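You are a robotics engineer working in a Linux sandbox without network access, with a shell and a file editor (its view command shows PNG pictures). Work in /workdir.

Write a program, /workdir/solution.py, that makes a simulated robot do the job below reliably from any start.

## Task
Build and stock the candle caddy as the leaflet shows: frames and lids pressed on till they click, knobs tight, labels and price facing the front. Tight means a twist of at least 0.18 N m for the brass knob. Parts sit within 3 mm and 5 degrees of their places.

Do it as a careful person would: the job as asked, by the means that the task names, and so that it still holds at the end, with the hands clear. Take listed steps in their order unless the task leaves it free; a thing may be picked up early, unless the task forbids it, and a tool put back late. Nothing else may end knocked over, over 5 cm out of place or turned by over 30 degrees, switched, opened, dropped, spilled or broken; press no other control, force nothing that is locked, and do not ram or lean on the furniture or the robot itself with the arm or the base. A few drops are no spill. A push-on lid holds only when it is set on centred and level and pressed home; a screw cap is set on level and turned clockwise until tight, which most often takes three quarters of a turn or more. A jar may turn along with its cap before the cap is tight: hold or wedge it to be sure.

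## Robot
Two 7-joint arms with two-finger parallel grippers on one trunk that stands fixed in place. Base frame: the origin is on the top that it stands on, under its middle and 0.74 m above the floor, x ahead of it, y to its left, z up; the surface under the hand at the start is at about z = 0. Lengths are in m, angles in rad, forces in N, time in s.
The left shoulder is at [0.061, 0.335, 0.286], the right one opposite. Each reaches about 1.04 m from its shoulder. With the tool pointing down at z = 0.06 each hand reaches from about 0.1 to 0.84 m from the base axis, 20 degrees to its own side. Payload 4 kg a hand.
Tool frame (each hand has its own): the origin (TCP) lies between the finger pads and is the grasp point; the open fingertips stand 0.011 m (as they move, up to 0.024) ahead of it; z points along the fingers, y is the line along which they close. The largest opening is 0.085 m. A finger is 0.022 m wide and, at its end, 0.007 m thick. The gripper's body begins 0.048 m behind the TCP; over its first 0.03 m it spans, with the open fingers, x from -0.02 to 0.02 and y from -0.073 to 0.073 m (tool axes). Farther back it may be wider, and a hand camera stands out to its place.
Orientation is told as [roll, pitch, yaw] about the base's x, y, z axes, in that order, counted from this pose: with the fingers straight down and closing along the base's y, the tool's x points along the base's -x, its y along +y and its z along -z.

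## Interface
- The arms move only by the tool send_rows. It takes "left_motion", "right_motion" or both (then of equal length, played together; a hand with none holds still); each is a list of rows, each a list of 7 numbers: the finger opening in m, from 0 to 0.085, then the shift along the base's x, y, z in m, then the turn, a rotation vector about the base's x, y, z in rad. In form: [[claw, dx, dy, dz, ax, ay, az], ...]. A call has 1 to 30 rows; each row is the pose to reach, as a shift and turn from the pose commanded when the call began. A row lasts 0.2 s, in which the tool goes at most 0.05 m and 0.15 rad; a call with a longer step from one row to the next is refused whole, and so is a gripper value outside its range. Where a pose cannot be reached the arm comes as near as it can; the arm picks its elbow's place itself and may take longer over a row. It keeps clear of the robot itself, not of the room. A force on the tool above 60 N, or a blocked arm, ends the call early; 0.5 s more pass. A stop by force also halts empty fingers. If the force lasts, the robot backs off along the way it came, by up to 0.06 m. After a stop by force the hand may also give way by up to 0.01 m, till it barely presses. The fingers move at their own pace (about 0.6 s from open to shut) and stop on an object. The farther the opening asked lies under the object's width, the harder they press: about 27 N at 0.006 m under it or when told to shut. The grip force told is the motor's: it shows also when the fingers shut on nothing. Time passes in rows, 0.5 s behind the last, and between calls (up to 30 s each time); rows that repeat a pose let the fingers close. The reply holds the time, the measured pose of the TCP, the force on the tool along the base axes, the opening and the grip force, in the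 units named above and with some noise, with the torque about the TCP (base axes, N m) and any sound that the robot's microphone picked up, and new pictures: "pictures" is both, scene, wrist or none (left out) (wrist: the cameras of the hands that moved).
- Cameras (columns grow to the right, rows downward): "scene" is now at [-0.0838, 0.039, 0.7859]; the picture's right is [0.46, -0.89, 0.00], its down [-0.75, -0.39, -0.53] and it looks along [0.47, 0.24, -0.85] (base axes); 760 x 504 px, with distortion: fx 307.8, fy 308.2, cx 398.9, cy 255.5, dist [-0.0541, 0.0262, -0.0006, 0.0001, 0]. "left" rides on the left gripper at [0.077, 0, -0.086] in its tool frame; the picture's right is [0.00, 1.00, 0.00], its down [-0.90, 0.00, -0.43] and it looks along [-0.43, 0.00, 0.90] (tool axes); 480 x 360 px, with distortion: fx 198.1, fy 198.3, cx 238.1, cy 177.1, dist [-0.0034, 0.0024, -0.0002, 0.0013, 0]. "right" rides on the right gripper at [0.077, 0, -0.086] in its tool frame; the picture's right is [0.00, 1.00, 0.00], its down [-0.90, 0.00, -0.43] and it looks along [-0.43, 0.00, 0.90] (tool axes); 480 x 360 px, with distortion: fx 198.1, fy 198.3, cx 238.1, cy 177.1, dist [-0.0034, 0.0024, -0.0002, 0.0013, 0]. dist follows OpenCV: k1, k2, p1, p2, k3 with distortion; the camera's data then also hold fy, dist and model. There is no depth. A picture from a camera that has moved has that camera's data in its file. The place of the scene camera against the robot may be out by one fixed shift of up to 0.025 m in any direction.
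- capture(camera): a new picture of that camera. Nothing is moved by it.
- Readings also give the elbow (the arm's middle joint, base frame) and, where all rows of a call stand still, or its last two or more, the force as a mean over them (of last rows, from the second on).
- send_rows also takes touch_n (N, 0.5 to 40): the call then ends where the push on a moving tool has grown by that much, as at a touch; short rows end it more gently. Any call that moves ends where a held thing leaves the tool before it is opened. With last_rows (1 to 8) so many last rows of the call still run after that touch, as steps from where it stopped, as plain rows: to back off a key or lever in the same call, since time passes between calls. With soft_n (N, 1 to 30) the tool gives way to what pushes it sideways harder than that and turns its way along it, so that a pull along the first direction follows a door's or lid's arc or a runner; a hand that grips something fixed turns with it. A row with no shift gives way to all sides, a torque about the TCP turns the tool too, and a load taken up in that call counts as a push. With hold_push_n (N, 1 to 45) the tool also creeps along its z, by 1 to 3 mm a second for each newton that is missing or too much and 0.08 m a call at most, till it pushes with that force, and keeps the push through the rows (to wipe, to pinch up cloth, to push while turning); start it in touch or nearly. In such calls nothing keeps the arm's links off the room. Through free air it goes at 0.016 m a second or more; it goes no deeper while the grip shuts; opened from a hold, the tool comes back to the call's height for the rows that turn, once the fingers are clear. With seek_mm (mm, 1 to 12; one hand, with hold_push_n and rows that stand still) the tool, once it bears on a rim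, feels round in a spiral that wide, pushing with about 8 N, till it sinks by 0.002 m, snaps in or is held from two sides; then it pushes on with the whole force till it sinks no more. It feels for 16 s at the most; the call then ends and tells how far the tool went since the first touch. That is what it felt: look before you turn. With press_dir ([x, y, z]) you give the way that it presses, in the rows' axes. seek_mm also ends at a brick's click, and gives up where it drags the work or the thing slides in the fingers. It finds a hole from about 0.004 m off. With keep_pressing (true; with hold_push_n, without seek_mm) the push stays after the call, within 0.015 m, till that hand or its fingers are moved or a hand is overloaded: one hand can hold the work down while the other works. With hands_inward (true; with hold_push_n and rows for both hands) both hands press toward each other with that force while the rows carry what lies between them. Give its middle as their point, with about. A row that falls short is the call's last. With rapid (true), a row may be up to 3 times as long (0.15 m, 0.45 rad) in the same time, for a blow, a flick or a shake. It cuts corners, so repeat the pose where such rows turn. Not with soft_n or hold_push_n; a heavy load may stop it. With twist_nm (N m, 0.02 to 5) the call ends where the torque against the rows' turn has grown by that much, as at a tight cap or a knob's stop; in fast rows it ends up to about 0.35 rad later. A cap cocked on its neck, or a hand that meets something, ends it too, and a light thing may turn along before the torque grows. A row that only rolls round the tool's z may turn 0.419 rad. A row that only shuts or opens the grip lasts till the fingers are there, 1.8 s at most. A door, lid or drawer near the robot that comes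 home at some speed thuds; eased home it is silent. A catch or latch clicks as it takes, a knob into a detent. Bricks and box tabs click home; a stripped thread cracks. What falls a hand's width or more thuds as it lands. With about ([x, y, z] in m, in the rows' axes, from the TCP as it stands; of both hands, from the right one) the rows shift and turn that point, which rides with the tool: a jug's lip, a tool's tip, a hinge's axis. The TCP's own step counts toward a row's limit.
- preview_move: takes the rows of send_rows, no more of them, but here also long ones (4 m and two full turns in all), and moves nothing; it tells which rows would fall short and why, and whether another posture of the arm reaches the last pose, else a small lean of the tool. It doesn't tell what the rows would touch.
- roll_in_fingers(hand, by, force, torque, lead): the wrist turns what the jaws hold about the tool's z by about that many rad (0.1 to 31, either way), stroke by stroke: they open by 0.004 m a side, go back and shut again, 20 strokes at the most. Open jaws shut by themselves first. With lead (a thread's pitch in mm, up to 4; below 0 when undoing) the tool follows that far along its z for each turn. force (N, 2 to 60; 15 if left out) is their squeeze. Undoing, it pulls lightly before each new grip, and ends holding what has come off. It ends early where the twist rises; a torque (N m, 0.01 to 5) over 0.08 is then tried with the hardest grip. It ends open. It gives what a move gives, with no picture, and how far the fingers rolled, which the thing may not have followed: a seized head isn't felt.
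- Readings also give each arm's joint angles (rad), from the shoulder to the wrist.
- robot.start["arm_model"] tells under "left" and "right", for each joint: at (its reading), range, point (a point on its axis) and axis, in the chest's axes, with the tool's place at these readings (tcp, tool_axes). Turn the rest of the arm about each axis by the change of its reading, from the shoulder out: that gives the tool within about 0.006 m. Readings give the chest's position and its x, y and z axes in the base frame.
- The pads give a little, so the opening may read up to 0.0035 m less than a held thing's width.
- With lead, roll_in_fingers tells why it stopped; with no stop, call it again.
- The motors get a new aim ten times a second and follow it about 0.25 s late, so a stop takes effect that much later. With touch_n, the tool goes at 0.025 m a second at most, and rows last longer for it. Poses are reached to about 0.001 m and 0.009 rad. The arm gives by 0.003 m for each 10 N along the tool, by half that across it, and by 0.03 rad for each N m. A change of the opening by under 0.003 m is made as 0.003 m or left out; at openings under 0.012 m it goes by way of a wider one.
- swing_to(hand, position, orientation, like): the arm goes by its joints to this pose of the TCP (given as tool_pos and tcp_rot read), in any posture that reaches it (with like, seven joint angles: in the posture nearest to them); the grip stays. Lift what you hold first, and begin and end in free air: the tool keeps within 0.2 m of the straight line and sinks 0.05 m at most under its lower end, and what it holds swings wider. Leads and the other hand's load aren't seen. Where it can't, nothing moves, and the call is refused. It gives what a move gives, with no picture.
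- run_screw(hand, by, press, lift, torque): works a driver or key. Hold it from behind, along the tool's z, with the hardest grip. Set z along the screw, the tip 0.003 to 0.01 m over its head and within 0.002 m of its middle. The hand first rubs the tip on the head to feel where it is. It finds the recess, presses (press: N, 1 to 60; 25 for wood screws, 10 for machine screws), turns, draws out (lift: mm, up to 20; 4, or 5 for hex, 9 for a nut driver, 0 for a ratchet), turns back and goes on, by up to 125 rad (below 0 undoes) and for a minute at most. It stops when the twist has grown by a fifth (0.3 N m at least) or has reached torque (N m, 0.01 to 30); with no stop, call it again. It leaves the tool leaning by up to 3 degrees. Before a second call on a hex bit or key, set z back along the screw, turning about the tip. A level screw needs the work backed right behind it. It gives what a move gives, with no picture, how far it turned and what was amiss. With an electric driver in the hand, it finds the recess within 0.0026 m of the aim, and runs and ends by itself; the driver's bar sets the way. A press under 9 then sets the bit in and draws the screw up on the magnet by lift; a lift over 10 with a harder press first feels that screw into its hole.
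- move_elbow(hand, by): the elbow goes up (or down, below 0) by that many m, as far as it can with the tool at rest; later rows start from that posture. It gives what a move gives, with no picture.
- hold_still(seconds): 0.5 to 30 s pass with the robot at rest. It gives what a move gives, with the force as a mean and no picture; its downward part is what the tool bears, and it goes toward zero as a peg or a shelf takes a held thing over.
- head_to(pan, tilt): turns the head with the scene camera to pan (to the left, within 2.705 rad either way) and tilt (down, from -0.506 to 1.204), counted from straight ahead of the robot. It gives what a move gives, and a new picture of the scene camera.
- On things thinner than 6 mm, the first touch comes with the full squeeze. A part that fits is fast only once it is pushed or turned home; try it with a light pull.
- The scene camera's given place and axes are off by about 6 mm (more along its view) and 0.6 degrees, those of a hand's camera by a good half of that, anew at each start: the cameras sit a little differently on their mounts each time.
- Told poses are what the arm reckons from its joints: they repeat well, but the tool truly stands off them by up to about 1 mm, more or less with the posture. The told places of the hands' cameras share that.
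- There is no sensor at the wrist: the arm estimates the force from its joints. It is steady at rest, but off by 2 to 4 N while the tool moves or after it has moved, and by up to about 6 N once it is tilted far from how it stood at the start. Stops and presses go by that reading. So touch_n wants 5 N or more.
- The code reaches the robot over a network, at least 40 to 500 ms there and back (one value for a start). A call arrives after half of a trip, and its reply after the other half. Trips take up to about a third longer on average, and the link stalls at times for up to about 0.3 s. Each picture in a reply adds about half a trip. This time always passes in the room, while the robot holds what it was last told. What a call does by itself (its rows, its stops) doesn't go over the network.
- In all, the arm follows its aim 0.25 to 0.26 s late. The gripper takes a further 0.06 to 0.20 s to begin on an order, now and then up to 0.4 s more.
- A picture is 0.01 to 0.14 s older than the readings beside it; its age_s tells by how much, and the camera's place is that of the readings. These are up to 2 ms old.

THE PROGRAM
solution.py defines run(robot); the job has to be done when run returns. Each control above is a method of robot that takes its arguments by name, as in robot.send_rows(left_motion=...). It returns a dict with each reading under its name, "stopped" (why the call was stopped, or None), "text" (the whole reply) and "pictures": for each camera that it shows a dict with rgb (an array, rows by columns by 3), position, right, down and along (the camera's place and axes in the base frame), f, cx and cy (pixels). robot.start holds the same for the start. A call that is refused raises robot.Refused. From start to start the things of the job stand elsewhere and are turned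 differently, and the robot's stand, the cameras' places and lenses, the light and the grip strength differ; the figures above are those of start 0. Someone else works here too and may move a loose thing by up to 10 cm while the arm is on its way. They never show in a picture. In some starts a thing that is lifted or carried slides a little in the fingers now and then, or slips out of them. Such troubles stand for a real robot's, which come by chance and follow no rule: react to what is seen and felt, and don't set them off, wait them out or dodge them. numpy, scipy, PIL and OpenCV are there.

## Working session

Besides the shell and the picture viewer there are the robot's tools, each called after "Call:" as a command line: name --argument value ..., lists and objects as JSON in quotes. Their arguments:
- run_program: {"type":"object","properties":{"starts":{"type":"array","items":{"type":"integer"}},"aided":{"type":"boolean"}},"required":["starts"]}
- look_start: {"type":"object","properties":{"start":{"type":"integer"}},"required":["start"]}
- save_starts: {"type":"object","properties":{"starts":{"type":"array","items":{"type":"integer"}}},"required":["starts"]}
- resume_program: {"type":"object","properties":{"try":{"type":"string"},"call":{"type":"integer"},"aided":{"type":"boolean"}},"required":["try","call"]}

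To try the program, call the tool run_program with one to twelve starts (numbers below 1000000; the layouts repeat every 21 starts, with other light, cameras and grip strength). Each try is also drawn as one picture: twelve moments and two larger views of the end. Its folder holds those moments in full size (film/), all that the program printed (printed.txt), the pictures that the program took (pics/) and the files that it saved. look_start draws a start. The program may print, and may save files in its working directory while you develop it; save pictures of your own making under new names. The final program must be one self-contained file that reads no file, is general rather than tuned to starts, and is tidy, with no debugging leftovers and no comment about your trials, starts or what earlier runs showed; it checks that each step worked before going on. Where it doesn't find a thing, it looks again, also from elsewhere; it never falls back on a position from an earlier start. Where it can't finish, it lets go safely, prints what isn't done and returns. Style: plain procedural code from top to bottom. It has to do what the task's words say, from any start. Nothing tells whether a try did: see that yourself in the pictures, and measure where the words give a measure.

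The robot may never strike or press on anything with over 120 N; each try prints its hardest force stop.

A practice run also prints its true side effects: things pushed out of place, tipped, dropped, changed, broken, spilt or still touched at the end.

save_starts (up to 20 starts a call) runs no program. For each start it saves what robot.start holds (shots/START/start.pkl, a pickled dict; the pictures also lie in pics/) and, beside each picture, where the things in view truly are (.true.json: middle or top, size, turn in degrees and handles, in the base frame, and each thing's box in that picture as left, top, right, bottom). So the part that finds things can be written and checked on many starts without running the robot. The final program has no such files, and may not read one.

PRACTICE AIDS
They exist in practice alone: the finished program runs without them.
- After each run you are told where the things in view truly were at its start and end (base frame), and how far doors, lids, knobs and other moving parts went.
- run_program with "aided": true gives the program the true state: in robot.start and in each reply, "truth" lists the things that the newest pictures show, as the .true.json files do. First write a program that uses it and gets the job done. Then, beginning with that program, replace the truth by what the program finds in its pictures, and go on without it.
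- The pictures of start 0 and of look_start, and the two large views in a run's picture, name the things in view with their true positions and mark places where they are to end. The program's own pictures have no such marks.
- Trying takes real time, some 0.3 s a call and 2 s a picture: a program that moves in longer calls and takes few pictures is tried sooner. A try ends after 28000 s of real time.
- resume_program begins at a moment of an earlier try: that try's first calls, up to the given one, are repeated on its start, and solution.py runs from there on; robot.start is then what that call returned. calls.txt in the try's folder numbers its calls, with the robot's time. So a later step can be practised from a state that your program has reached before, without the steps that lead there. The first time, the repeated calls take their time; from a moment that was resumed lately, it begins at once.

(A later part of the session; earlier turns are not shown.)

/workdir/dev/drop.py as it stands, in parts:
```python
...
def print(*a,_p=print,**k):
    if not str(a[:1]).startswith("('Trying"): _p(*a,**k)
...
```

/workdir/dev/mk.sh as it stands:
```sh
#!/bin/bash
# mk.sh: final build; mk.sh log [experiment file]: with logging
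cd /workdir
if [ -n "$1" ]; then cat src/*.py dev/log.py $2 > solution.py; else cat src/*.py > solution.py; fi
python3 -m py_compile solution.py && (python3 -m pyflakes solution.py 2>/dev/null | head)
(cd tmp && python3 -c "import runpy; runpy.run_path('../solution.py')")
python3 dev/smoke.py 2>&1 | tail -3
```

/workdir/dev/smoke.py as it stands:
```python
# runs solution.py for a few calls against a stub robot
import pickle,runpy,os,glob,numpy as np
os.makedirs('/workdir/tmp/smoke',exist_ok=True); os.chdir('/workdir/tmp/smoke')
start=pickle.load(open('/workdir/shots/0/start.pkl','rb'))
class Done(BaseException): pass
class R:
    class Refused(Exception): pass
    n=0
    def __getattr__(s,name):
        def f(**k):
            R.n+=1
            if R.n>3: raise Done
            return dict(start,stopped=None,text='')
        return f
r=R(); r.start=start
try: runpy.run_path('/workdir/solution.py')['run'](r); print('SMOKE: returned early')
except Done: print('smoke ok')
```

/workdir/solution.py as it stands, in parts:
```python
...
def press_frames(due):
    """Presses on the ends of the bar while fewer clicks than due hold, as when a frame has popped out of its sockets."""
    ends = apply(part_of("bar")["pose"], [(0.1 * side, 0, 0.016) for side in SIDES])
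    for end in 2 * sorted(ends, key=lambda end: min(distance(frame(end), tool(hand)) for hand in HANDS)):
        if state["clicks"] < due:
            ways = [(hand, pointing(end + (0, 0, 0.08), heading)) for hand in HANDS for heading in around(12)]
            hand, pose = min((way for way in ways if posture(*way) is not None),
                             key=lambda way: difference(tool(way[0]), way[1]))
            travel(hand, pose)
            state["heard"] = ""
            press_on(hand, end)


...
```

```bash
cd /workdir && grep -E ">>>|MISHAP" runs/051_start*/log.txt | cut -c1-130 | uniq -c | head -80
```

```text
      1 runs/051_start157/log.txt:!!! MISHAP ('the green candle has slipped out',) call 117 follow < glide < rise < fetch < take_up < brin
      1 runs/051_start157/log.txt:!!! MISHAP ('the green candle has slipped out',) call 144 follow < travel < set_down < bring < install <
      1 runs/051_start157/log.txt:>>> DROP tier seat 0.6 [290.7 233.2 277. ] [ 0.2  0.2 80.6]
      1 runs/051_start157/log.txt:!!! MISHAP ('the tier has slipped out',) call 445 lower < set_down < bring < install < act < persist
      1 runs/051_start157/log.txt:>>> DROP bar seat 0.56 [289.8 233.3 280.5] [ 0.3  0.  80.6]
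      1 runs/051_start157/log.txt:!!! MISHAP ('the bar has slipped out',) call 604 lower < set_down < bring < install < act < persist
      1 runs/051_start157/log.txt:!!! MISHAP ('the bar has not stayed in its place',) call 615 inspect < install < act < persist
      1 runs/051_start157/log.txt:!!! MISHAP ('the bar is nowhere to be seen',) call 725 search < search < recover < persist
      1 runs/051_start157/log.txt:!!! MISHAP ('the bar is nowhere to be seen',) call 867 search < search < recover < persist
      1 runs/051_start157/log.txt:>>> FAILED handle bar given up
      1 runs/051_start158/log.txt:>>> DROP bar seat 0.59 [351.4 207.2 280.2] [ -0.2   0.  -78.7]
      1 runs/051_start158/log.txt:!!! MISHAP ('the bar has slipped out',) call 453 lower < set_down < bring < install < act < persist
      1 runs/051_start159/log.txt:>>> DROP lid seat 0.66 [406.1 137.4  91. ] [-0.2  0.3 96.6]
      1 runs/051_start159/log.txt:!!! MISHAP ('the lid has slipped out',) call 172 lower < set_down < bring < install < act < persist
      1 runs/051_start159/log.txt:>>> DROP lid seat 0.69 [395.4 221.9  90.4] [ 0.1 -0.2 96.2]
      1 runs/051_start159/log.txt:!!! MISHAP ('the lid has slipped out',) call 199 lower < set_down < bring < install < act < persist
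      1 runs/051_start159/log.txt:!!! MISHAP ('the lid does not click',) call 209 press_lid < install < act < persist
      1 runs/051_start159/log.txt:!!! MISHAP ('the fingers have missed the lid',) call 218 fetch < take_up < bring < install < act < persi
      1 runs/051_start159/log.txt:!!! MISHAP ('the fingers have missed the lid',) call 230 fetch < take_up < bring < install < act < persi
      1 runs/051_start159/log.txt:!!! MISHAP ('the fingers have missed the lid',) call 239 fetch < take_up < bring < install < act < persi
      1 runs/051_start159/log.txt:!!! MISHAP ('the fingers have missed the lid',) call 248 fetch < take_up < bring < install < act < persi
      1 runs/051_start159/log.txt:!!! MISHAP ('the lid has shifted in the fingers',) call 261 check_load < set_down < bring < install < ac
      1 runs/051_start159/log.txt:!!! MISHAP ('the lid has shifted in the fingers',) call 265 check_load < set_down < bring < install < ac
      1 runs/051_start159/log.txt:!!! MISHAP ('the lid has shifted in the fingers',) call 269 check_load < set_down < put_back < recover <
      1 runs/051_start159/log.txt:>>> FAILED middle lower lid given up
      1 runs/051_start159/log.txt:!!! MISHAP ('the fingers have missed the lid',) call 290 fetch < take_up < bring < install < act < persi
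      1 runs/051_start159/log.txt:!!! MISHAP ('the lid is not where it was',) call 293 sight < approach < fetch < take_up < bring < instal
      1 runs/051_start159/log.txt:!!! MISHAP ('the lid is nowhere to be seen',) call 359 search < search < recover < persist
      1 runs/051_start159/log.txt:!!! MISHAP ('the lid is nowhere to be seen',) call 426 search < search < recover < persist
      1 runs/051_start159/log.txt:>>> FAILED right lower lid given up
      1 runs/051_start159/log.txt:!!! MISHAP ('swing_to was refused: it found no way there; nothing moved',) call 428 call < swing < set_o
      1 runs/051_start159/log.txt:!!! MISHAP ('swing_to was refused: it found no way there; nothing moved',) call 429 call < swing < set_o
      1 runs/051_start159/log.txt:>>> DROP lid seat 0.7 [403.  172.7 209.5] [-0.3 -0.  96.8]
      1 runs/051_start159/log.txt:!!! MISHAP ('the lid has slipped out',) call 567 lower < set_down < bring < install < act < persist
      1 runs/051_start159/log.txt:!!! MISHAP ('the lid does not click',) call 577 press_lid < install < act < persist
      1 runs/051_start159/log.txt:!!! MISHAP ('the fingers have missed the lid',) call 586 fetch < take_up < bring < install < act < persi
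      1 runs/051_start159/log.txt:!!! MISHAP ('the fingers have missed the lid',) call 595 fetch < take_up < bring < install < act < persi
      1 runs/051_start159/log.txt:>>> DROP lid seat 0.64 [393.4 271.2 210.1] [ 0.4 -0.  96.4]
      1 runs/051_start159/log.txt:!!! MISHAP ('the lid has slipped out',) call 646 lower < set_down < bring < install < act < persist
      1 runs/051_start159/log.txt:>>> DROP bar seat 0.59 [396.5 221.  280.6] [-0.1  0.1 96.6]
      1 runs/051_start159/log.txt:!!! MISHAP ('the bar has slipped out',) call 686 lower < set_down < bring < install < act < persist
      1 runs/051_start160/log.txt:!!! MISHAP ('the brown candle has slipped out',) call 376 follow < glide < rise < fetch < take_up < brin
```

```bash
cd /workdir && grep -n "Presses on the ends of the bar" src/*.py && sed -i 's|"""Presses on the ends of the bar while fewer clicks than due hold, as when a frame has popped out of its sockets."""|"""Presses on the ends of the bar while fewer clicks than due hold, as when a frame has left its sockets."""|' src/*.py && dev/mk.sh && awk 'length>120' solution.py | head; cat > /tmp/unused.py <<'E'
import ast,re,sys
src=open('/workdir/solution.py').read()
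t=ast.parse(src)
names=[]
for n in t.body:
    if isinstance(n,(ast.FunctionDef,ast.ClassDef)): names.append(n.name)
    elif isinstance(n,ast.Assign):
        for x in n.targets:
            for y in ast.walk(x):
                if isinstance(y,ast.Name): names.append(y.id)
    elif isinstance(n,(ast.Import,ast.ImportFrom)):
        for a in n.names: names.append((a.asname or a.name).split('.')[0])
used={}
for n in ast.walk(t):
    if isinstance(n,ast.Name) and isinstance(n.ctx,ast.Load): used[n.id]=used.get(n.id,0)+1
print('unused top:',[n for n in names if n not in used])
import builtins
for f in ast.walk(t):
    if isinstance(f,ast.FunctionDef):
        st={n.id for n in ast.walk(f) if isinstance(n,ast.Name) and isinstance(n.ctx,ast.Store)}
        ld={n.id for n in ast.walk(f) if isinstance(n,ast.Name) and isinstance(n.ctx,ast.Load)}
        args={a.arg for a in f.args.args+f.args.kwonlyargs}
        u=[x for x in (st|args)-ld if x!='_']
        if u: print(f.name,u)
for f in t.body:
    if isinstance(f,ast.FunctionDef):
        st={n.id for n in ast.walk(f) if isinstance(n,ast.Name) and isinstance(n.ctx,ast.Store)}
        for g in ast.walk(f):
            if isinstance(g,(ast.FunctionDef,ast.Lambda)):
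                st|={a.arg for a in g.args.args+g.args.kwonlyargs}
                if g.args.vararg: st.add(g.args.vararg.arg)
                if g.args.kwarg: st.add(g.args.kwarg.arg)
                if isinstance(g,ast.FunctionDef): st.add(g.name)
            if isinstance(g,ast.ExceptHandler) and g.name: st.add(g.name)
        ld={n.id for n in ast.walk(f) if isinstance(n,ast.Name) and isinstance(n.ctx,ast.Load)}
        und=[x for x in ld-st if x not in names and not hasattr(builtins,x)]
        if und: print('UNDEFINED',f.name,und)
E
python3 /tmp/unused.py; cp solution.py bak/solution_1205.py
```

```text
src/80_steps.py:67:    """Presses on the ends of the bar while fewer clicks than due hold, as when a frame has popped out of its sockets."""
smoke ok
unused top: ['run']
```

Call:
run_program --starts '[20,161,162,163,164,165,166,168,169,170,171,172]'

```text
start 20: the program ran to its end; ended at 1548 s after 796 calls; force stops 0; side effects: none; picture: runs/052_start20/film.png
truly, at the start (base frame, m): caddy base middle [0.388, 0.231, 0.018], turned 89.0 degrees; upper tier middle [0.53, 0.25, 0.014], turned 90.0 degrees; wooden handle bar middle [0.233, 0.183, 0.008], turned 85.0 degrees; small brown candle middle [0.391, 0.432, 0.031], turned 130.0 degrees; small green candle middle [0.445, 0.56, 0.031], turned -119.0 degrees; small brown candle middle [0.459, 0.638, 0.031], turned 85.0 degrees; small green candle middle [0.355, 0.52, 0.031], turned -131.0 degrees; small brown candle middle [0.305, 0.641, 0.031], turned 174.0 degrees; chalk price sign middle [0.538, 0.692, 0.023], turned 120.0 degrees; end frame middle [0.244, -0.136, 0.131], turned 72.0 degrees; brass knob middle [0.587, 0.442, 0.012], turned 92.0 degrees; end frame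 middle [0.272, -0.05, 0.131], turned 72.0 degrees; brass knob middle [0.549, 0.53, 0.012], turned 110.0 degrees; small candle lid middle [0.571, 0.014, 0.009], turned -138.0 degrees; small candle lid middle [0.581, -0.067, 0.009], turned 82.0 degrees; small candle lid middle [0.51, -0.189, 0.009], turned 72.0 degrees
truly, at the end (base frame, m): caddy base middle [0.387, 0.231, 0.018], turned 89.0 degrees; upper tier middle [0.381, 0.229, 0.142], turned 89.0 degrees; wooden handle bar middle [0.381, 0.229, 0.242], turned 89.0 degrees; small brown candle middle [0.379, 0.145, 0.043], turned 89.0 degrees; small green candle middle [0.38, 0.179, 0.162], turned 89.0 degrees; small brown candle middle [0.383, 0.314, 0.043], turned 90.0 degrees; small green candle middle [0.38, 0.23, 0.043], turned 89.0 degrees; small brown candle middle [0.381, 0.279, 0.162], turned 89.0 degrees; chalk price sign middle [0.438, 0.229, 0.025], turned 89.0 degrees; end frame middle [0.383, 0.376, 0.137], turned 89.0 degrees; brass knob middle [0.378, 0.086, 0.262], turned 29.0 degrees; end frame middle [0.378, 0.086, 0.137], turned 88.0 degrees; brass knob middle [0.383, 0.376, 0.262], turned -155.0 degrees; small candle lid middle [0.38, 0.23, 0.077], turned -117.0 degrees; small candle lid middle [0.383, 0.314, 0.077], turned 99.0 degrees; small candle lid middle [0.381, 0.279, 0.196], turned 115.0 degrees
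Trying again: the lid does not go into its place
The caddy is built and stocked.

start 161: the program ran to its end; ended at 1450 s after 645 calls; force stops 0; side effects: none; picture: runs/052_start161/film.png
truly, at the start (base frame, m): caddy base middle [0.322, 0.238, 0.018], turned 92.0 degrees; upper tier middle [0.494, 0.296, 0.014], turned 82.0 degrees; wooden handle bar middle [0.203, 0.291, 0.008], turned 99.0 degrees; small brown candle middle [0.396, 0.493, 0.031], turned 101.0 degrees; small green candle middle [0.386, 0.578, 0.031], turned 44.0 degrees; small brown candle middle [0.394, 0.7, 0.031], turned 121.0 degrees; small green candle middle [0.255, 0.516, 0.031], turned -36.0 degrees; chalk price sign middle [0.545, 0.684, 0.023], turned 90.0 degrees; end frame middle [0.176, -0.079, 0.131], turned 113.0 degrees; brass knob middle [0.498, 0.5, 0.012], turned 123.0 degrees; end frame middle [0.141, 0.004, 0.131], turned 113.0 degrees; brass knob middle [0.524, 0.562, 0.012], turned 91.0 degrees; small candle lid middle [0.519, 0.085, 0.009], turned 59.0 degrees; small candle lid middle [0.519, -0.044, 0.009], turned 91.0 degrees; small candle lid middle [0.501, -0.124, 0.009], turned 125.0 degrees; small candle lid middle [0.318, -0.077, 0.009], turned 12.0 degrees
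truly, at the end (base frame, m): caddy base middle [0.321, 0.238, 0.018], turned 91.0 degrees; upper tier middle [0.314, 0.237, 0.142], turned 91.0 degrees; wooden handle bar middle [0.315, 0.238, 0.242], turned 91.0 degrees; small brown candle middle [0.317, 0.153, 0.043], turned 92.0 degrees; small green candle middle [0.315, 0.188, 0.162], turned 92.0 degrees; small brown candle middle [0.311, 0.288, 0.162], turned 91.0 degrees; small green candle middle [0.315, 0.239, 0.043], turned 92.0 degrees; small brown candle middle [0.313, 0.324, 0.043], turned 90.0 degrees; chalk price sign middle [0.371, 0.24, 0.025], turned 91.0 degrees; end frame middle [0.311, 0.383, 0.137], turned -89.0 degrees; brass knob middle [0.318, 0.093, 0.262], turned 38.0 degrees; end frame middle [0.318, 0.093, 0.137], turned 91.0 degrees; brass knob middle [0.311, 0.383, 0.262], turned -138.0 degrees; small candle lid middle [0.315, 0.239, 0.077], turned 59.0 degrees; small candle lid middle [0.315, 0.188, 0.196], turned 115.0 degrees; small candle lid middle [0.311, 0.288, 0.196], turned 148.0 degrees
Trying again: the brown candle is not where it was
Trying again: the tier has slipped out
The caddy is built and stocked.

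start 162: the program ran to its end; ended at 1362 s after 617 calls; force stops 0; side effects: none; picture: runs/052_start162/film.png
truly, at the start (base frame, m): caddy base middle [0.393, 0.266, 0.018], turned 95.0 degrees; upper tier middle [0.559, 0.29, 0.014], turned 95.0 degrees; wooden handle bar middle [0.229, 0.248, 0.008], turned 90.0 degrees; small brown candle middle [0.429, 0.477, 0.031], turned 128.0 degrees; small green candle middle [0.437, 0.58, 0.031], turned 58.0 degrees; small brown candle middle [0.45, 0.661, 0.031], turned -164.0 degrees; small green candle middle [0.201, 0.483, 0.031], turned 90.0 degrees; small brown candle middle [0.281, 0.627, 0.031], turned 166.0 degrees; chalk price sign middle [0.558, 0.618, 0.023], turned 66.0 degrees; end frame middle [0.292, -0.143, 0.131], turned 100.0 degrees; brass knob middle [0.496, 0.509, 0.012], turned 102.0 degrees; end frame middle [0.277, -0.054, 0.131], turned 100.0 degrees; brass knob middle [0.582, 0.514, 0.012], turned -14.0 degrees; small candle lid middle [0.572, 0.019, 0.009], turned 87.0 degrees; small candle lid middle [0.542, -0.053, 0.009], turned 72.0 degrees; small candle lid middle [0.463, -0.216, 0.009], turned 61.0 degrees
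truly, at the end (base frame, m): caddy base middle [0.393, 0.266, 0.018], turned 95.0 degrees; upper tier middle [0.387, 0.266, 0.142], turned 95.0 degrees; wooden handle bar middle [0.385, 0.266, 0.242], turned 95.0 degrees; small brown candle middle [0.393, 0.182, 0.043], turned 95.0 degrees; small green candle middle [0.386, 0.265, 0.043], turned 95.0 degrees; small brown candle middle [0.382, 0.315, 0.162], turned 95.0 degrees; small green candle middle [0.391, 0.216, 0.162], turned 95.0 degrees; small brown candle middle [0.378, 0.349, 0.043], turned 96.0 degrees; chalk price sign middle [0.443, 0.27, 0.025], turned 95.0 degrees; end frame middle [0.372, 0.41, 0.137], turned 95.0 degrees; brass knob middle [0.399, 0.121, 0.262], turned 18.0 degrees; end frame middle [0.399, 0.121, 0.137], turned 95.0 degrees; brass knob middle [0.372, 0.41, 0.262], turned 81.0 degrees; small candle lid middle [0.386, 0.265, 0.077], turned 85.0 degrees; small candle lid middle [0.391, 0.216, 0.196], turned 100.0 degrees; small candle lid middle [0.382, 0.315, 0.196], turned 111.0 degrees
Trying again: the tier has slipped out
The caddy is built and stocked.

start 163: the program ran to its end; ended at 1374 s after 647 calls; force stops 0; side effects: none; picture: runs/052_start163/film.png
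truly, at the start (base frame, m): caddy base middle [0.433, 0.224, 0.018], turned 82.0 degrees; upper tier middle [0.577, 0.223, 0.014], turned 95.0 degrees; wooden handle bar middle [0.248, 0.312, 0.008], turned 93.0 degrees; small brown candle middle [0.455, 0.434, 0.031], turned 126.0 degrees; small green candle middle [0.445, 0.536, 0.031], turned 57.0 degrees; small brown candle middle [0.457, 0.694, 0.031], turned 100.0 degrees; small green candle middle [0.325, 0.465, 0.031], turned 70.0 degrees; small brown candle middle [0.38, 0.639, 0.031], turned 73.0 degrees; chalk price sign middle [0.561, 0.624, 0.023], turned 72.0 degrees; end frame middle [0.287, -0.088, 0.131], turned 130.0 degrees; brass knob middle [0.528, 0.513, 0.012], turned 111.0 degrees; end frame middle [0.23, -0.019, 0.131], turned 130.0 degrees; brass knob middle [0.584, 0.455, 0.012], turned -16.0 degrees; small candle lid middle [0.575, 0.014, 0.009], turned 78.0 degrees; small candle lid middle [0.562, -0.063, 0.009], turned 104.0 degrees; small candle lid middle [0.539, -0.173, 0.009], turned 100.0 degrees
truly, at the end (base frame, m): caddy base middle [0.433, 0.224, 0.018], turned 82.0 degrees; upper tier middle [0.425, 0.226, 0.142], turned 82.0 degrees; wooden handle bar middle [0.426, 0.224, 0.242], turned 81.0 degrees; small brown candle middle [0.414, 0.14, 0.043], turned 81.0 degrees; small green candle middle [0.418, 0.176, 0.162], turned 82.0 degrees; small brown candle middle [0.433, 0.276, 0.162], turned 82.0 degrees; small green candle middle [0.426, 0.225, 0.043], turned 82.0 degrees; small brown candle middle [0.439, 0.309, 0.043], turned 82.0 degrees; chalk price sign middle [0.483, 0.217, 0.025], turned 83.0 degrees; end frame middle [0.447, 0.368, 0.137], turned -98.0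 degrees; brass knob middle [0.447, 0.368, 0.262], turned -165.0 degrees; end frame middle [0.404, 0.082, 0.137], turned 82.0 degrees; brass knob middle [0.404, 0.082, 0.262], turned -89.0 degrees; small candle lid middle [0.426, 0.225, 0.077], turned 93.0 degrees; small candle lid middle [0.418, 0.176, 0.196], turned 119.0 degrees; small candle lid middle [0.433, 0.276, 0.196], turned 137.0 degrees
The caddy is built and stocked.

start 164: the program ran to its end; ended at 1590 s after 670 calls; force stops 0; side effects: none; picture: runs/052_start164/film.png
truly, at the start (base frame, m): caddy base middle [0.41, 0.238, 0.018], turned 94.0 degrees; upper tier middle [0.569, 0.303, 0.014], turned -91.0 degrees; wooden handle bar middle [0.254, 0.232, 0.008], turned 83.0 degrees; small brown candle middle [0.438, 0.45, 0.031], turned 138.0 degrees; small green candle middle [0.459, 0.548, 0.031], turned 22.0 degrees; small brown candle middle [0.367, 0.699, 0.031], turned 146.0 degrees; small green candle middle [0.313, 0.466, 0.031], turned 26.0 degrees; small brown candle middle [0.37, 0.615, 0.031], turned 135.0 degrees; chalk price sign middle [0.459, 0.722, 0.023], turned 66.0 degrees; end frame middle [0.319, -0.126, 0.131], turned 95.0 degrees; brass knob middle [0.526, 0.492, 0.012], turned 99.0 degrees; end frame middle [0.311, -0.036, 0.131], turned 95.0 degrees; brass knob middle [0.577, 0.516, 0.012], turned -3.0 degrees; small candle lid middle [0.582, 0.015, 0.009], turned 95.0 degrees; small candle lid middle [0.53, -0.081, 0.009], turned 90.0 degrees; small candle lid middle [0.532, -0.165, 0.009], turned 123.0 degrees
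truly, at the end (base frame, m): caddy base middle [0.41, 0.238, 0.018], turned 94.0 degrees; upper tier middle [0.405, 0.237, 0.142], turned -86.0 degrees; wooden handle bar middle [0.404, 0.238, 0.242], turned 94.0 degrees; small brown candle middle [0.411, 0.155, 0.043], turned 94.0 degrees; small green candle middle [0.409, 0.188, 0.162], turned 94.0 degrees; small brown candle middle [0.401, 0.287, 0.162], turned 95.0 degrees; small green candle middle [0.404, 0.238, 0.043], turned 95.0 degrees; small brown candle middle [0.397, 0.322, 0.043], turned 95.0 degrees; chalk price sign middle [0.461, 0.242, 0.025], turned 95.0 degrees; end frame middle [0.392, 0.382, 0.137], turned 94.0 degrees; brass knob middle [0.415, 0.093, 0.262], turned 16.0 degrees; end frame middle [0.415, 0.093, 0.137], turned 94.0 degrees; brass knob middle [0.392, 0.382, 0.262], turned 118.0 degrees; small candle lid middle [0.404, 0.238, 0.077], turned 100.0 degrees; small candle lid middle [0.409, 0.188, 0.196], turned 94.0 degrees; small candle lid middle [0.401, 0.287, 0.196], turned 150.0 degrees
Trying again: the brown candle has slipped out
The caddy is built and stocked.

start 165: the program ran to its end; ended at 1661 s after 739 calls; force stops 0; side effects: none; picture: runs/052_start165/film.png
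truly, at the start (base frame, m): caddy base middle [0.355, 0.26, 0.018], turned -82.0 degrees; upper tier middle [0.492, 0.376, 0.014], turned 92.0 degrees; wooden handle bar middle [0.189, 0.257, 0.008], turned -69.0 degrees; small brown candle middle [0.346, 0.498, 0.031], turned 40.0 degrees; small green candle middle [0.335, 0.586, 0.031], turned -2.0 degrees; small brown candle middle [0.342, 0.691, 0.031], turned 103.0 degrees; small brown candle middle [0.188, 0.599, 0.031], turned 131.0 degrees; chalk price sign middle [0.473, 0.667, 0.023], turned 90.0 degrees; end frame middle [0.162, -0.057, 0.131], turned 85.0 degrees; brass knob middle [0.423, 0.464, 0.012], turned 97.0 degrees; end frame middle [0.17, 0.033, 0.131], turned 85.0 degrees; brass knob middle [0.408, 0.581, 0.012], turned 52.0 degrees; small candle lid middle [0.485, 0.033, 0.009], turned 76.0 degrees; small candle lid middle [0.482, -0.056, 0.009], turned 83.0 degrees; small candle lid middle [0.433, -0.144, 0.009], turned 62.0 degrees; small candle lid middle [0.297, -0.01, 0.009], turned 121.0 degrees
truly, at the end (base frame, m): caddy base middle [0.355, 0.26, 0.018], turned -82.0 degrees; upper tier middle [0.362, 0.26, 0.142], turned 98.0 degrees; wooden handle bar middle [0.36, 0.261, 0.242], turned -82.0 degrees; small brown candle middle [0.349, 0.345, 0.043], turned -81.0 degrees; small green candle middle [0.361, 0.262, 0.043], turned -82.0 degrees; small brown candle middle [0.367, 0.211, 0.162], turned -82.0 degrees; small green candle middle [0.353, 0.31, 0.162], turned -83.0 degrees; small brown candle middle [0.374, 0.177, 0.043], turned -82.0 degrees; chalk price sign middle [0.304, 0.253, 0.025], turned -82.0 degrees; end frame middle [0.383, 0.118, 0.137], turned 98.0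 degrees; brass knob middle [0.341, 0.405, 0.262], turned 87.0 degrees; end frame middle [0.341, 0.405, 0.137], turned 98.0 degrees; brass knob middle [0.383, 0.118, 0.262], turned -4.0 degrees; small candle lid middle [0.349, 0.345, 0.077], turned 106.0 degrees; small candle lid middle [0.374, 0.177, 0.077], turned 114.0 degrees; small candle lid middle [0.367, 0.211, 0.196], turned 94.0 degrees
Trying again: the fingers have missed the lid
Trying again: the lid is not where it was
The caddy is built and stocked.

start 166: the program ran to its end; ended at 1573 s after 578 calls; force stops 0; side effects: none; picture: runs/052_start166/film.png
truly, at the start (base frame, m): caddy base middle [0.299, 0.249, 0.018], turned 93.0 degrees; upper tier middle [0.436, 0.251, 0.014], turned 83.0 degrees; wooden handle bar middle [0.169, 0.209, 0.008], turned 96.0 degrees; small brown candle middle [0.307, 0.479, 0.031], turned 136.0 degrees; small green candle middle [0.329, 0.578, 0.031], turned 49.0 degrees; small brown candle middle [0.331, 0.671, 0.031], turned 105.0 degrees; small green candle middle [0.23, 0.478, 0.031], turned 78.0 degrees; small brown candle middle [0.239, 0.608, 0.031], turned 141.0 degrees; chalk price sign middle [0.461, 0.625, 0.023], turned 93.0 degrees; end frame middle [0.162, -0.121, 0.131], turned 92.0 degrees; brass knob middle [0.485, 0.477, 0.012], turned -40.0 degrees; end frame middle [0.16, -0.031, 0.131], turned 92.0 degrees; brass knob middle [0.472, 0.537, 0.012], turned 56.0 degrees; small candle lid middle [0.439, 0.041, 0.009], turned -2.0 degrees; small candle lid middle [0.44, -0.063, 0.009], turned -145.0 degrees; small candle lid middle [0.341, -0.206, 0.009], turned 88.0 degrees
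truly, at the end (base frame, m): caddy base middle [0.299, 0.249, 0.018], turned 93.0 degrees; upper tier middle [0.293, 0.247, 0.142], turned 93.0 degrees; wooden handle bar middle [0.293, 0.249, 0.242], turned 93.0 degrees; small brown candle middle [0.297, 0.164, 0.043], turned 93.0 degrees; small green candle middle [0.295, 0.197, 0.162], turned 93.0 degrees; small brown candle middle [0.29, 0.298, 0.162], turned 93.0 degrees; small green candle middle [0.292, 0.249, 0.043], turned 94.0 degrees; small brown candle middle [0.288, 0.334, 0.043], turned 93.0 degrees; chalk price sign middle [0.35, 0.251, 0.025], turned 92.0 degrees; end frame middle [0.285, 0.394, 0.137], turned -87.0 degrees; brass knob middle [0.299, 0.104, 0.262], turned -124.0 degrees; end frame middle [0.299, 0.104, 0.137], turned 93.0 degrees; brass knob middle [0.285, 0.394, 0.262], turned 174.0 degrees; small candle lid middle [0.292, 0.249, 0.077], turned 24.0 degrees; small candle lid middle [0.295, 0.197, 0.196], turned -119.0 degrees; small candle lid middle [0.29, 0.298, 0.196], turned 137.0 degrees
Trying again: the fingers have missed the bar
The caddy is built and stocked.

start 168: the program ran to its end; ended at 1714 s after 694 calls; force stops 0; side effects: none; picture: runs/052_start168/film.png
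truly, at the start (base frame, m): caddy base middle [0.374, 0.226, 0.018], turned 86.0 degrees; upper tier middle [0.513, 0.259, 0.014], turned 91.0 degrees; wooden handle bar middle [0.18, 0.222, 0.008], turned -94.0 degrees; small brown candle middle [0.438, 0.478, 0.031], turned 98.0 degrees; small green candle middle [0.421, 0.565, 0.031], turned 43.0 degrees; small brown candle middle [0.344, 0.687, 0.031], turned 103.0 degrees; small green candle middle [0.281, 0.519, 0.031], turned 104.0 degrees; small brown candle middle [0.243, 0.618, 0.031], turned 174.0 degrees; chalk price sign middle [0.553, 0.686, 0.023], turned 111.0 degrees; end frame middle [0.278, -0.141, 0.131], turned 82.0 degrees; brass knob middle [0.571, 0.471, 0.012], turned 115.0 degrees; end frame middle [0.29, -0.052, 0.131], turned 82.0 degrees; brass knob middle [0.544, 0.552, 0.012], turned 101.0 degrees; small candle lid middle [0.564, 0.027, 0.009], turned 107.0 degrees; small candle lid middle [0.528, -0.05, 0.009], turned 111.0 degrees; small candle lid middle [0.563, -0.187, 0.009], turned 86.0 degrees
truly, at the end (base frame, m): caddy base middle [0.374, 0.225, 0.018], turned 86.0 degrees; upper tier middle [0.368, 0.225, 0.142], turned 86.0 degrees; wooden handle bar middle [0.367, 0.225, 0.242], turned -94.0 degrees; small brown candle middle [0.361, 0.141, 0.043], turned 86.0 degrees; small green candle middle [0.365, 0.175, 0.162], turned 87.0 degrees; small brown candle middle [0.37, 0.274, 0.162], turned 86.0 degrees; small green candle middle [0.366, 0.225, 0.043], turned 87.0 degrees; small brown candle middle [0.373, 0.31, 0.043], turned 87.0 degrees; chalk price sign middle [0.425, 0.221, 0.025], turned 86.0 degrees; end frame middle [0.377, 0.371, 0.137], turned 86.0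 degrees; brass knob middle [0.356, 0.082, 0.262], turned 46.0 degrees; end frame middle [0.356, 0.082, 0.137], turned 86.0 degrees; brass knob middle [0.377, 0.37, 0.262], turned -145.0 degrees; small candle lid middle [0.366, 0.225, 0.077], turned 103.0 degrees; small candle lid middle [0.373, 0.31, 0.077], turned 132.0 degrees; small candle lid middle [0.37, 0.274, 0.196], turned 125.0 degrees
Trying again: the brown candle is not where it was
Trying again: the brown candle is not where it was
Trying again: the brown candle is not where it was
Trying again: the brown candle is not where it was
The caddy is built and stocked.

start 169: the program ran to its end; ended at 1617 s after 678 calls; force stops 0; side effects: none; picture: runs/052_start169/film.png
truly, at the start (base frame, m): caddy base middle [0.306, 0.222, 0.018], turned -107.0 degrees; upper tier middle [0.479, 0.245, 0.014], turned 79.0 degrees; wooden handle bar middle [0.12, 0.095, 0.008], turned -101.0 degrees; small brown candle middle [0.388, 0.476, 0.031], turned 98.0 degrees; small green candle middle [0.392, 0.562, 0.031], turned 48.0 degrees; small green candle middle [0.219, 0.52, 0.031], turned 104.0 degrees; small brown candle middle [0.287, 0.604, 0.031], turned 55.0 degrees; chalk price sign middle [0.496, 0.702, 0.023], turned 67.0 degrees; end frame middle [0.268, -0.124, 0.131], turned 78.0 degrees; brass knob middle [0.466, 0.438, 0.012], turned 106.0 degrees; end frame middle [0.286, -0.036, 0.131], turned 78.0 degrees; brass knob middle [0.542, 0.539, 0.012], turned 88.0 degrees; small candle lid middle [0.508, 0.001, 0.009], turned 86.0 degrees; small candle lid middle [0.523, -0.076, 0.009], turned -48.0 degrees; small candle lid middle [0.484, -0.155, 0.009], turned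 96.0 degrees; small candle lid middle [0.435, 0.016, 0.009], turned 100.0 degrees
truly, at the end (base frame, m): caddy base middle [0.306, 0.222, 0.018], turned -107.0 degrees; upper tier middle [0.314, 0.219, 0.142], turned 74.0 degrees; wooden handle bar middle [0.313, 0.22, 0.242], turned -106.0 degrees; small brown candle middle [0.337, 0.3, 0.043], turned -107.0 degrees; small green candle middle [0.313, 0.22, 0.043], turned -106.0 degrees; small brown candle middle [0.3, 0.17, 0.162], turned -107.0 degrees; small green candle middle [0.329, 0.267, 0.162], turned -106.0 degrees; small brown candle middle [0.29, 0.138, 0.043], turned -107.0 degrees; chalk price sign middle [0.258, 0.237, 0.025], turned -107.0 degrees; end frame middle [0.272, 0.081, 0.137], turned 73.0 degrees; brass knob middle [0.354, 0.359, 0.262], turned 92.0 degrees; end frame middle [0.354, 0.359, 0.137], turned 73.0 degrees; brass knob middle [0.272, 0.081, 0.262], turned 4.0 degrees; small candle lid middle [0.313, 0.22, 0.077], turned 91.0 degrees; small candle lid middle [0.329, 0.267, 0.196], turned -19.0 degrees; small candle lid middle [0.3, 0.17, 0.196], turned 134.0 degrees
The caddy is built and stocked.

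start 170: the program ran to its end; ended at 1461 s after 652 calls; force stops 0; side effects: none; picture: runs/052_start170/film.png
truly, at the start (base frame, m): caddy base middle [0.37, 0.21, 0.018], turned 89.0 degrees; upper tier middle [0.569, 0.286, 0.014], turned 85.0 degrees; wooden handle bar middle [0.232, 0.249, 0.008], turned 100.0 degrees; small brown candle middle [0.453, 0.446, 0.031], turned 102.0 degrees; small green candle middle [0.441, 0.56, 0.031], turned 41.0 degrees; small brown candle middle [0.431, 0.647, 0.031], turned -88.0 degrees; small green candle middle [0.35, 0.534, 0.031], turned 163.0 degrees; small brown candle middle [0.348, 0.608, 0.031], turned 89.0 degrees; chalk price sign middle [0.543, 0.654, 0.023], turned 130.0 degrees; end frame middle [0.234, -0.144, 0.131], turned 98.0 degrees; brass knob middle [0.578, 0.512, 0.012], turned 88.0 degrees; end frame middle [0.221, -0.055, 0.131], turned 98.0 degrees; brass knob middle [0.588, 0.567, 0.012], turned 116.0 degrees; small candle lid middle [0.535, 0.045, 0.009], turned 59.0 degrees; small candle lid middle [0.562, -0.068, 0.009], turned 74.0 degrees; small candle lid middle [0.467, -0.22, 0.009], turned 57.0 degrees
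truly, at the end (base frame, m): caddy base middle [0.369, 0.21, 0.018], turned 89.0 degrees; upper tier middle [0.363, 0.21, 0.142], turned 89.0 degrees; wooden handle bar middle [0.363, 0.211, 0.242], turned 89.0 degrees; small brown candle middle [0.36, 0.125, 0.043], turned 89.0 degrees; small green candle middle [0.362, 0.16, 0.162], turned 90.0 degrees; small brown candle middle [0.363, 0.259, 0.162], turned 89.0 degrees; small green candle middle [0.362, 0.209, 0.043], turned 89.0 degrees; small brown candle middle [0.364, 0.295, 0.043], turned 89.0 degrees; chalk price sign middle [0.421, 0.21, 0.025], turned 89.0 degrees; end frame middle [0.364, 0.355, 0.137], turned 89.0 degrees; brass knob middle [0.36, 0.065, 0.262], turned 113.0 degrees; end frame middle [0.36, 0.065, 0.137], turned 89.0 degrees; brass knob middle [0.364, 0.355, 0.262], turned -128.0 degrees; small candle lid middle [0.362, 0.209, 0.077], turned 57.0 degrees; small candle lid middle [0.362, 0.16, 0.196], turned 73.0 degrees; small candle lid middle [0.363, 0.259, 0.196], turned 101.0 degrees
Trying again: the knob is not where it was
The caddy is built and stocked.

start 171: the program ran to its end; ended at 1442 s after 651 calls; force stops 0; side effects: none; picture: runs/052_start171/film.png
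truly, at the start (base frame, m): caddy base middle [0.39, 0.274, 0.018], turned 90.0 degrees; upper tier middle [0.568, 0.233, 0.014], turned 93.0 degrees; wooden handle bar middle [0.266, 0.256, 0.008], turned -101.0 degrees; small brown candle middle [0.432, 0.488, 0.031], turned -16.0 degrees; small green candle middle [0.418, 0.569, 0.031], turned 30.0 degrees; small brown candle middle [0.368, 0.7, 0.031], turned 99.0 degrees; small green candle middle [0.305, 0.525, 0.031], turned 80.0 degrees; small brown candle middle [0.329, 0.617, 0.031], turned 148.0 degrees; chalk price sign middle [0.459, 0.672, 0.023], turned 126.0 degrees; end frame middle [0.257, -0.073, 0.131], turned 124.0 degrees; brass knob middle [0.567, 0.521, 0.012], turned 87.0 degrees; end frame middle [0.206, 0.001, 0.131], turned 124.0 degrees; brass knob middle [0.543, 0.463, 0.012], turned 86.0 degrees; small candle lid middle [0.528, 0.015, 0.009], turned 76.0 degrees; small candle lid middle [0.551, -0.068, 0.009], turned 93.0 degrees; small candle lid middle [0.525, -0.167, 0.009], turned -58.0 degrees
truly, at the end (base frame, m): caddy base middle [0.389, 0.273, 0.018], turned 90.0 degrees; upper tier middle [0.383, 0.275, 0.142], turned 90.0 degrees; wooden handle bar middle [0.382, 0.273, 0.242], turned -90.0 degrees; small brown candle middle [0.383, 0.189, 0.043], turned 90.0 degrees; small green candle middle [0.382, 0.225, 0.162], turned 89.0 degrees; small brown candle middle [0.382, 0.325, 0.162], turned 90.0 degrees; small green candle middle [0.383, 0.275, 0.043], turned 91.0 degrees; small brown candle middle [0.383, 0.358, 0.043], turned 90.0 degrees; chalk price sign middle [0.44, 0.274, 0.025], turned 89.0 degrees; end frame middle [0.383, 0.418, 0.137], turned -90.0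 degrees; brass knob middle [0.383, 0.418, 0.262], turned -177.0 degrees; end frame middle [0.382, 0.128, 0.137], turned 89.0 degrees; brass knob middle [0.382, 0.128, 0.262], turned 27.0 degrees; small candle lid middle [0.383, 0.275, 0.077], turned 99.0 degrees; small candle lid middle [0.383, 0.358, 0.077], turned 136.0 degrees; small candle lid middle [0.382, 0.325, 0.196], turned -14.0 degrees
Trying again: the fingers have missed the bar
The caddy is built and stocked.

start 172: the program ran to its end; ended at 1286 s after 588 calls; force stops 0; side effects: none; picture: runs/052_start172/film.png
truly, at the start (base frame, m): caddy base middle [0.357, 0.212, 0.018], turned 113.0 degrees; upper tier middle [0.525, 0.303, 0.014], turned 92.0 degrees; wooden handle bar middle [0.199, 0.242, 0.008], turned 86.0 degrees; small brown candle middle [0.404, 0.475, 0.031], turned 31.0 degrees; small green candle middle [0.379, 0.578, 0.031], turned -70.0 degrees; small brown candle middle [0.385, 0.681, 0.031], turned 93.0 degrees; small green candle middle [0.227, 0.533, 0.031], turned 74.0 degrees; small brown candle middle [0.262, 0.636, 0.031], turned 150.0 degrees; chalk price sign middle [0.478, 0.681, 0.023], turned 74.0 degrees; end frame middle [0.241, -0.113, 0.131], turned 87.0 degrees; brass knob middle [0.531, 0.51, 0.012], turned 87.0 degrees; end frame middle [0.246, -0.023, 0.131], turned 87.0 degrees; brass knob middle [0.48, 0.522, 0.012], turned 82.0 degrees; small candle lid middle [0.526, 0.064, 0.009], turned 91.0 degrees; small candle lid middle [0.48, -0.008, 0.009], turned 105.0 degrees; small candle lid middle [0.481, -0.197, 0.009], turned 104.0 degrees
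truly, at the end (base frame, m): caddy base middle [0.357, 0.212, 0.018], turned 113.0 degrees; upper tier middle [0.352, 0.208, 0.142], turned 113.0 degrees; wooden handle bar middle [0.349, 0.209, 0.242], turned 113.0 degrees; small brown candle middle [0.383, 0.13, 0.043], turned 112.0 degrees; small green candle middle [0.351, 0.209, 0.043], turned 112.0 degrees; small brown candle middle [0.334, 0.254, 0.162], turned 113.0 degrees; small green candle middle [0.37, 0.163, 0.162], turned 112.0 degrees; small brown candle middle [0.318, 0.287, 0.043], turned 113.0 degrees; chalk price sign middle [0.403, 0.23, 0.025], turned 113.0 degrees; end frame middle [0.295, 0.343, 0.137], turned 113.0 degrees; brass knob middle [0.295, 0.343, 0.262], turned -156.0 degrees; end frame middle [0.406, 0.075, 0.137], turned 112.0 degrees; brass knob middle [0.406, 0.075, 0.262], turned -4.0 degrees; small candle lid middle [0.351, 0.209, 0.077], turned 93.0 degrees; small candle lid middle [0.318, 0.287, 0.077], turned 128.0 degrees; small candle lid middle [0.334, 0.254, 0.196], turned 127.0 degrees
The caddy is built and stocked.
```

```bash
cd /workdir && ls runs/052_start20 && ls runs/052_start20/film && cat runs/052_start20/printed.txt && cat dev/score.py | head -60
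```

```text
calls.txt
film
film.png
pics
printed.txt
solution.py
00_0s.png
01_56s.png
02_90s.png
03_150s.png
04_250s.png
05_346s.png
06_533s.png
07_697s.png
08_865s.png
09_1093s.png
10_1302s.png
11_1548s.png
Trying again: the lid does not go into its place
The caddy is built and stocked.
import pickle,sys,glob,numpy as np
def score(T):
    by=lambda n:[t for t in T if n in t['name']]
    b=by('base')[0]; yaw=np.radians(b['yaw']); F=by('frame')
    ex=np.array([np.cos(yaw),np.sin(yaw)])
    if len(F)==2:
        d=np.array(F[0]['centre'][:2])-F[1]['centre'][:2]; d/=np.linalg.norm(d); ex=d*np.sign(d@ex)
    ey=np.array([-ex[1],ex[0]]); o=np.array(b['centre'][:2])+0.007*ey
    if len(F)==2: o=(o+np.array(F[0]['centre'][:2])+F[1]['centre'][:2])/3
    y0=np.degrees(np.arctan2(ex[1],ex[0]))
    G={'brown':[(-85,0,43),(85,0,43),(50,0,162)],'green':[(0,0,43),(-50,0,162)],'tier':[(0,0,142)],'bar':[(0,0,242)],'sign':[(0,-57.6,25)],'knob':[(-145,0,262),(145,0,262)],'frame':[(-145,0,137),(145,0,137)]}
    out=[]
    for n,gs in G.items():
        for t in by(n):
            c=np.array(t['centre']); l=1000*np.array([(c[:2]-o)@ex,(c[:2]-o)@ey,c[2]])
            e=min((l-g for g in gs),key=np.linalg.norm); dy=(t['yaw']-y0+180)%360-180
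            if n in('tier','bar','frame'): dy=(dy+90)%180-90
            if n=='knob': dy=0
            out.append((n,e,dy,t.get('tilt',0)))
    return out
if __name__=='__main__':
  for d in sorted(glob.glob(f'runs/{sys.argv[1]}_*')):
    V,_=pickle.load(open(d+'/views.pkl','rb')); T=max((v['truth'] for v in V[-3:][::-1]),key=len)
    try: S=score(T)
    except Exception as e: print(d,'?',e); continue
    print(d[5:],len(S),' '.join(f"{n[:2]}({e[0]:.1f},{e[1]:.1f},{e[2]:.0f}|{dy:.0f},{t})" for n,e,dy,t in S if np.linalg.norm(e)>1.4 or abs(dy)>1.6 or t))
```

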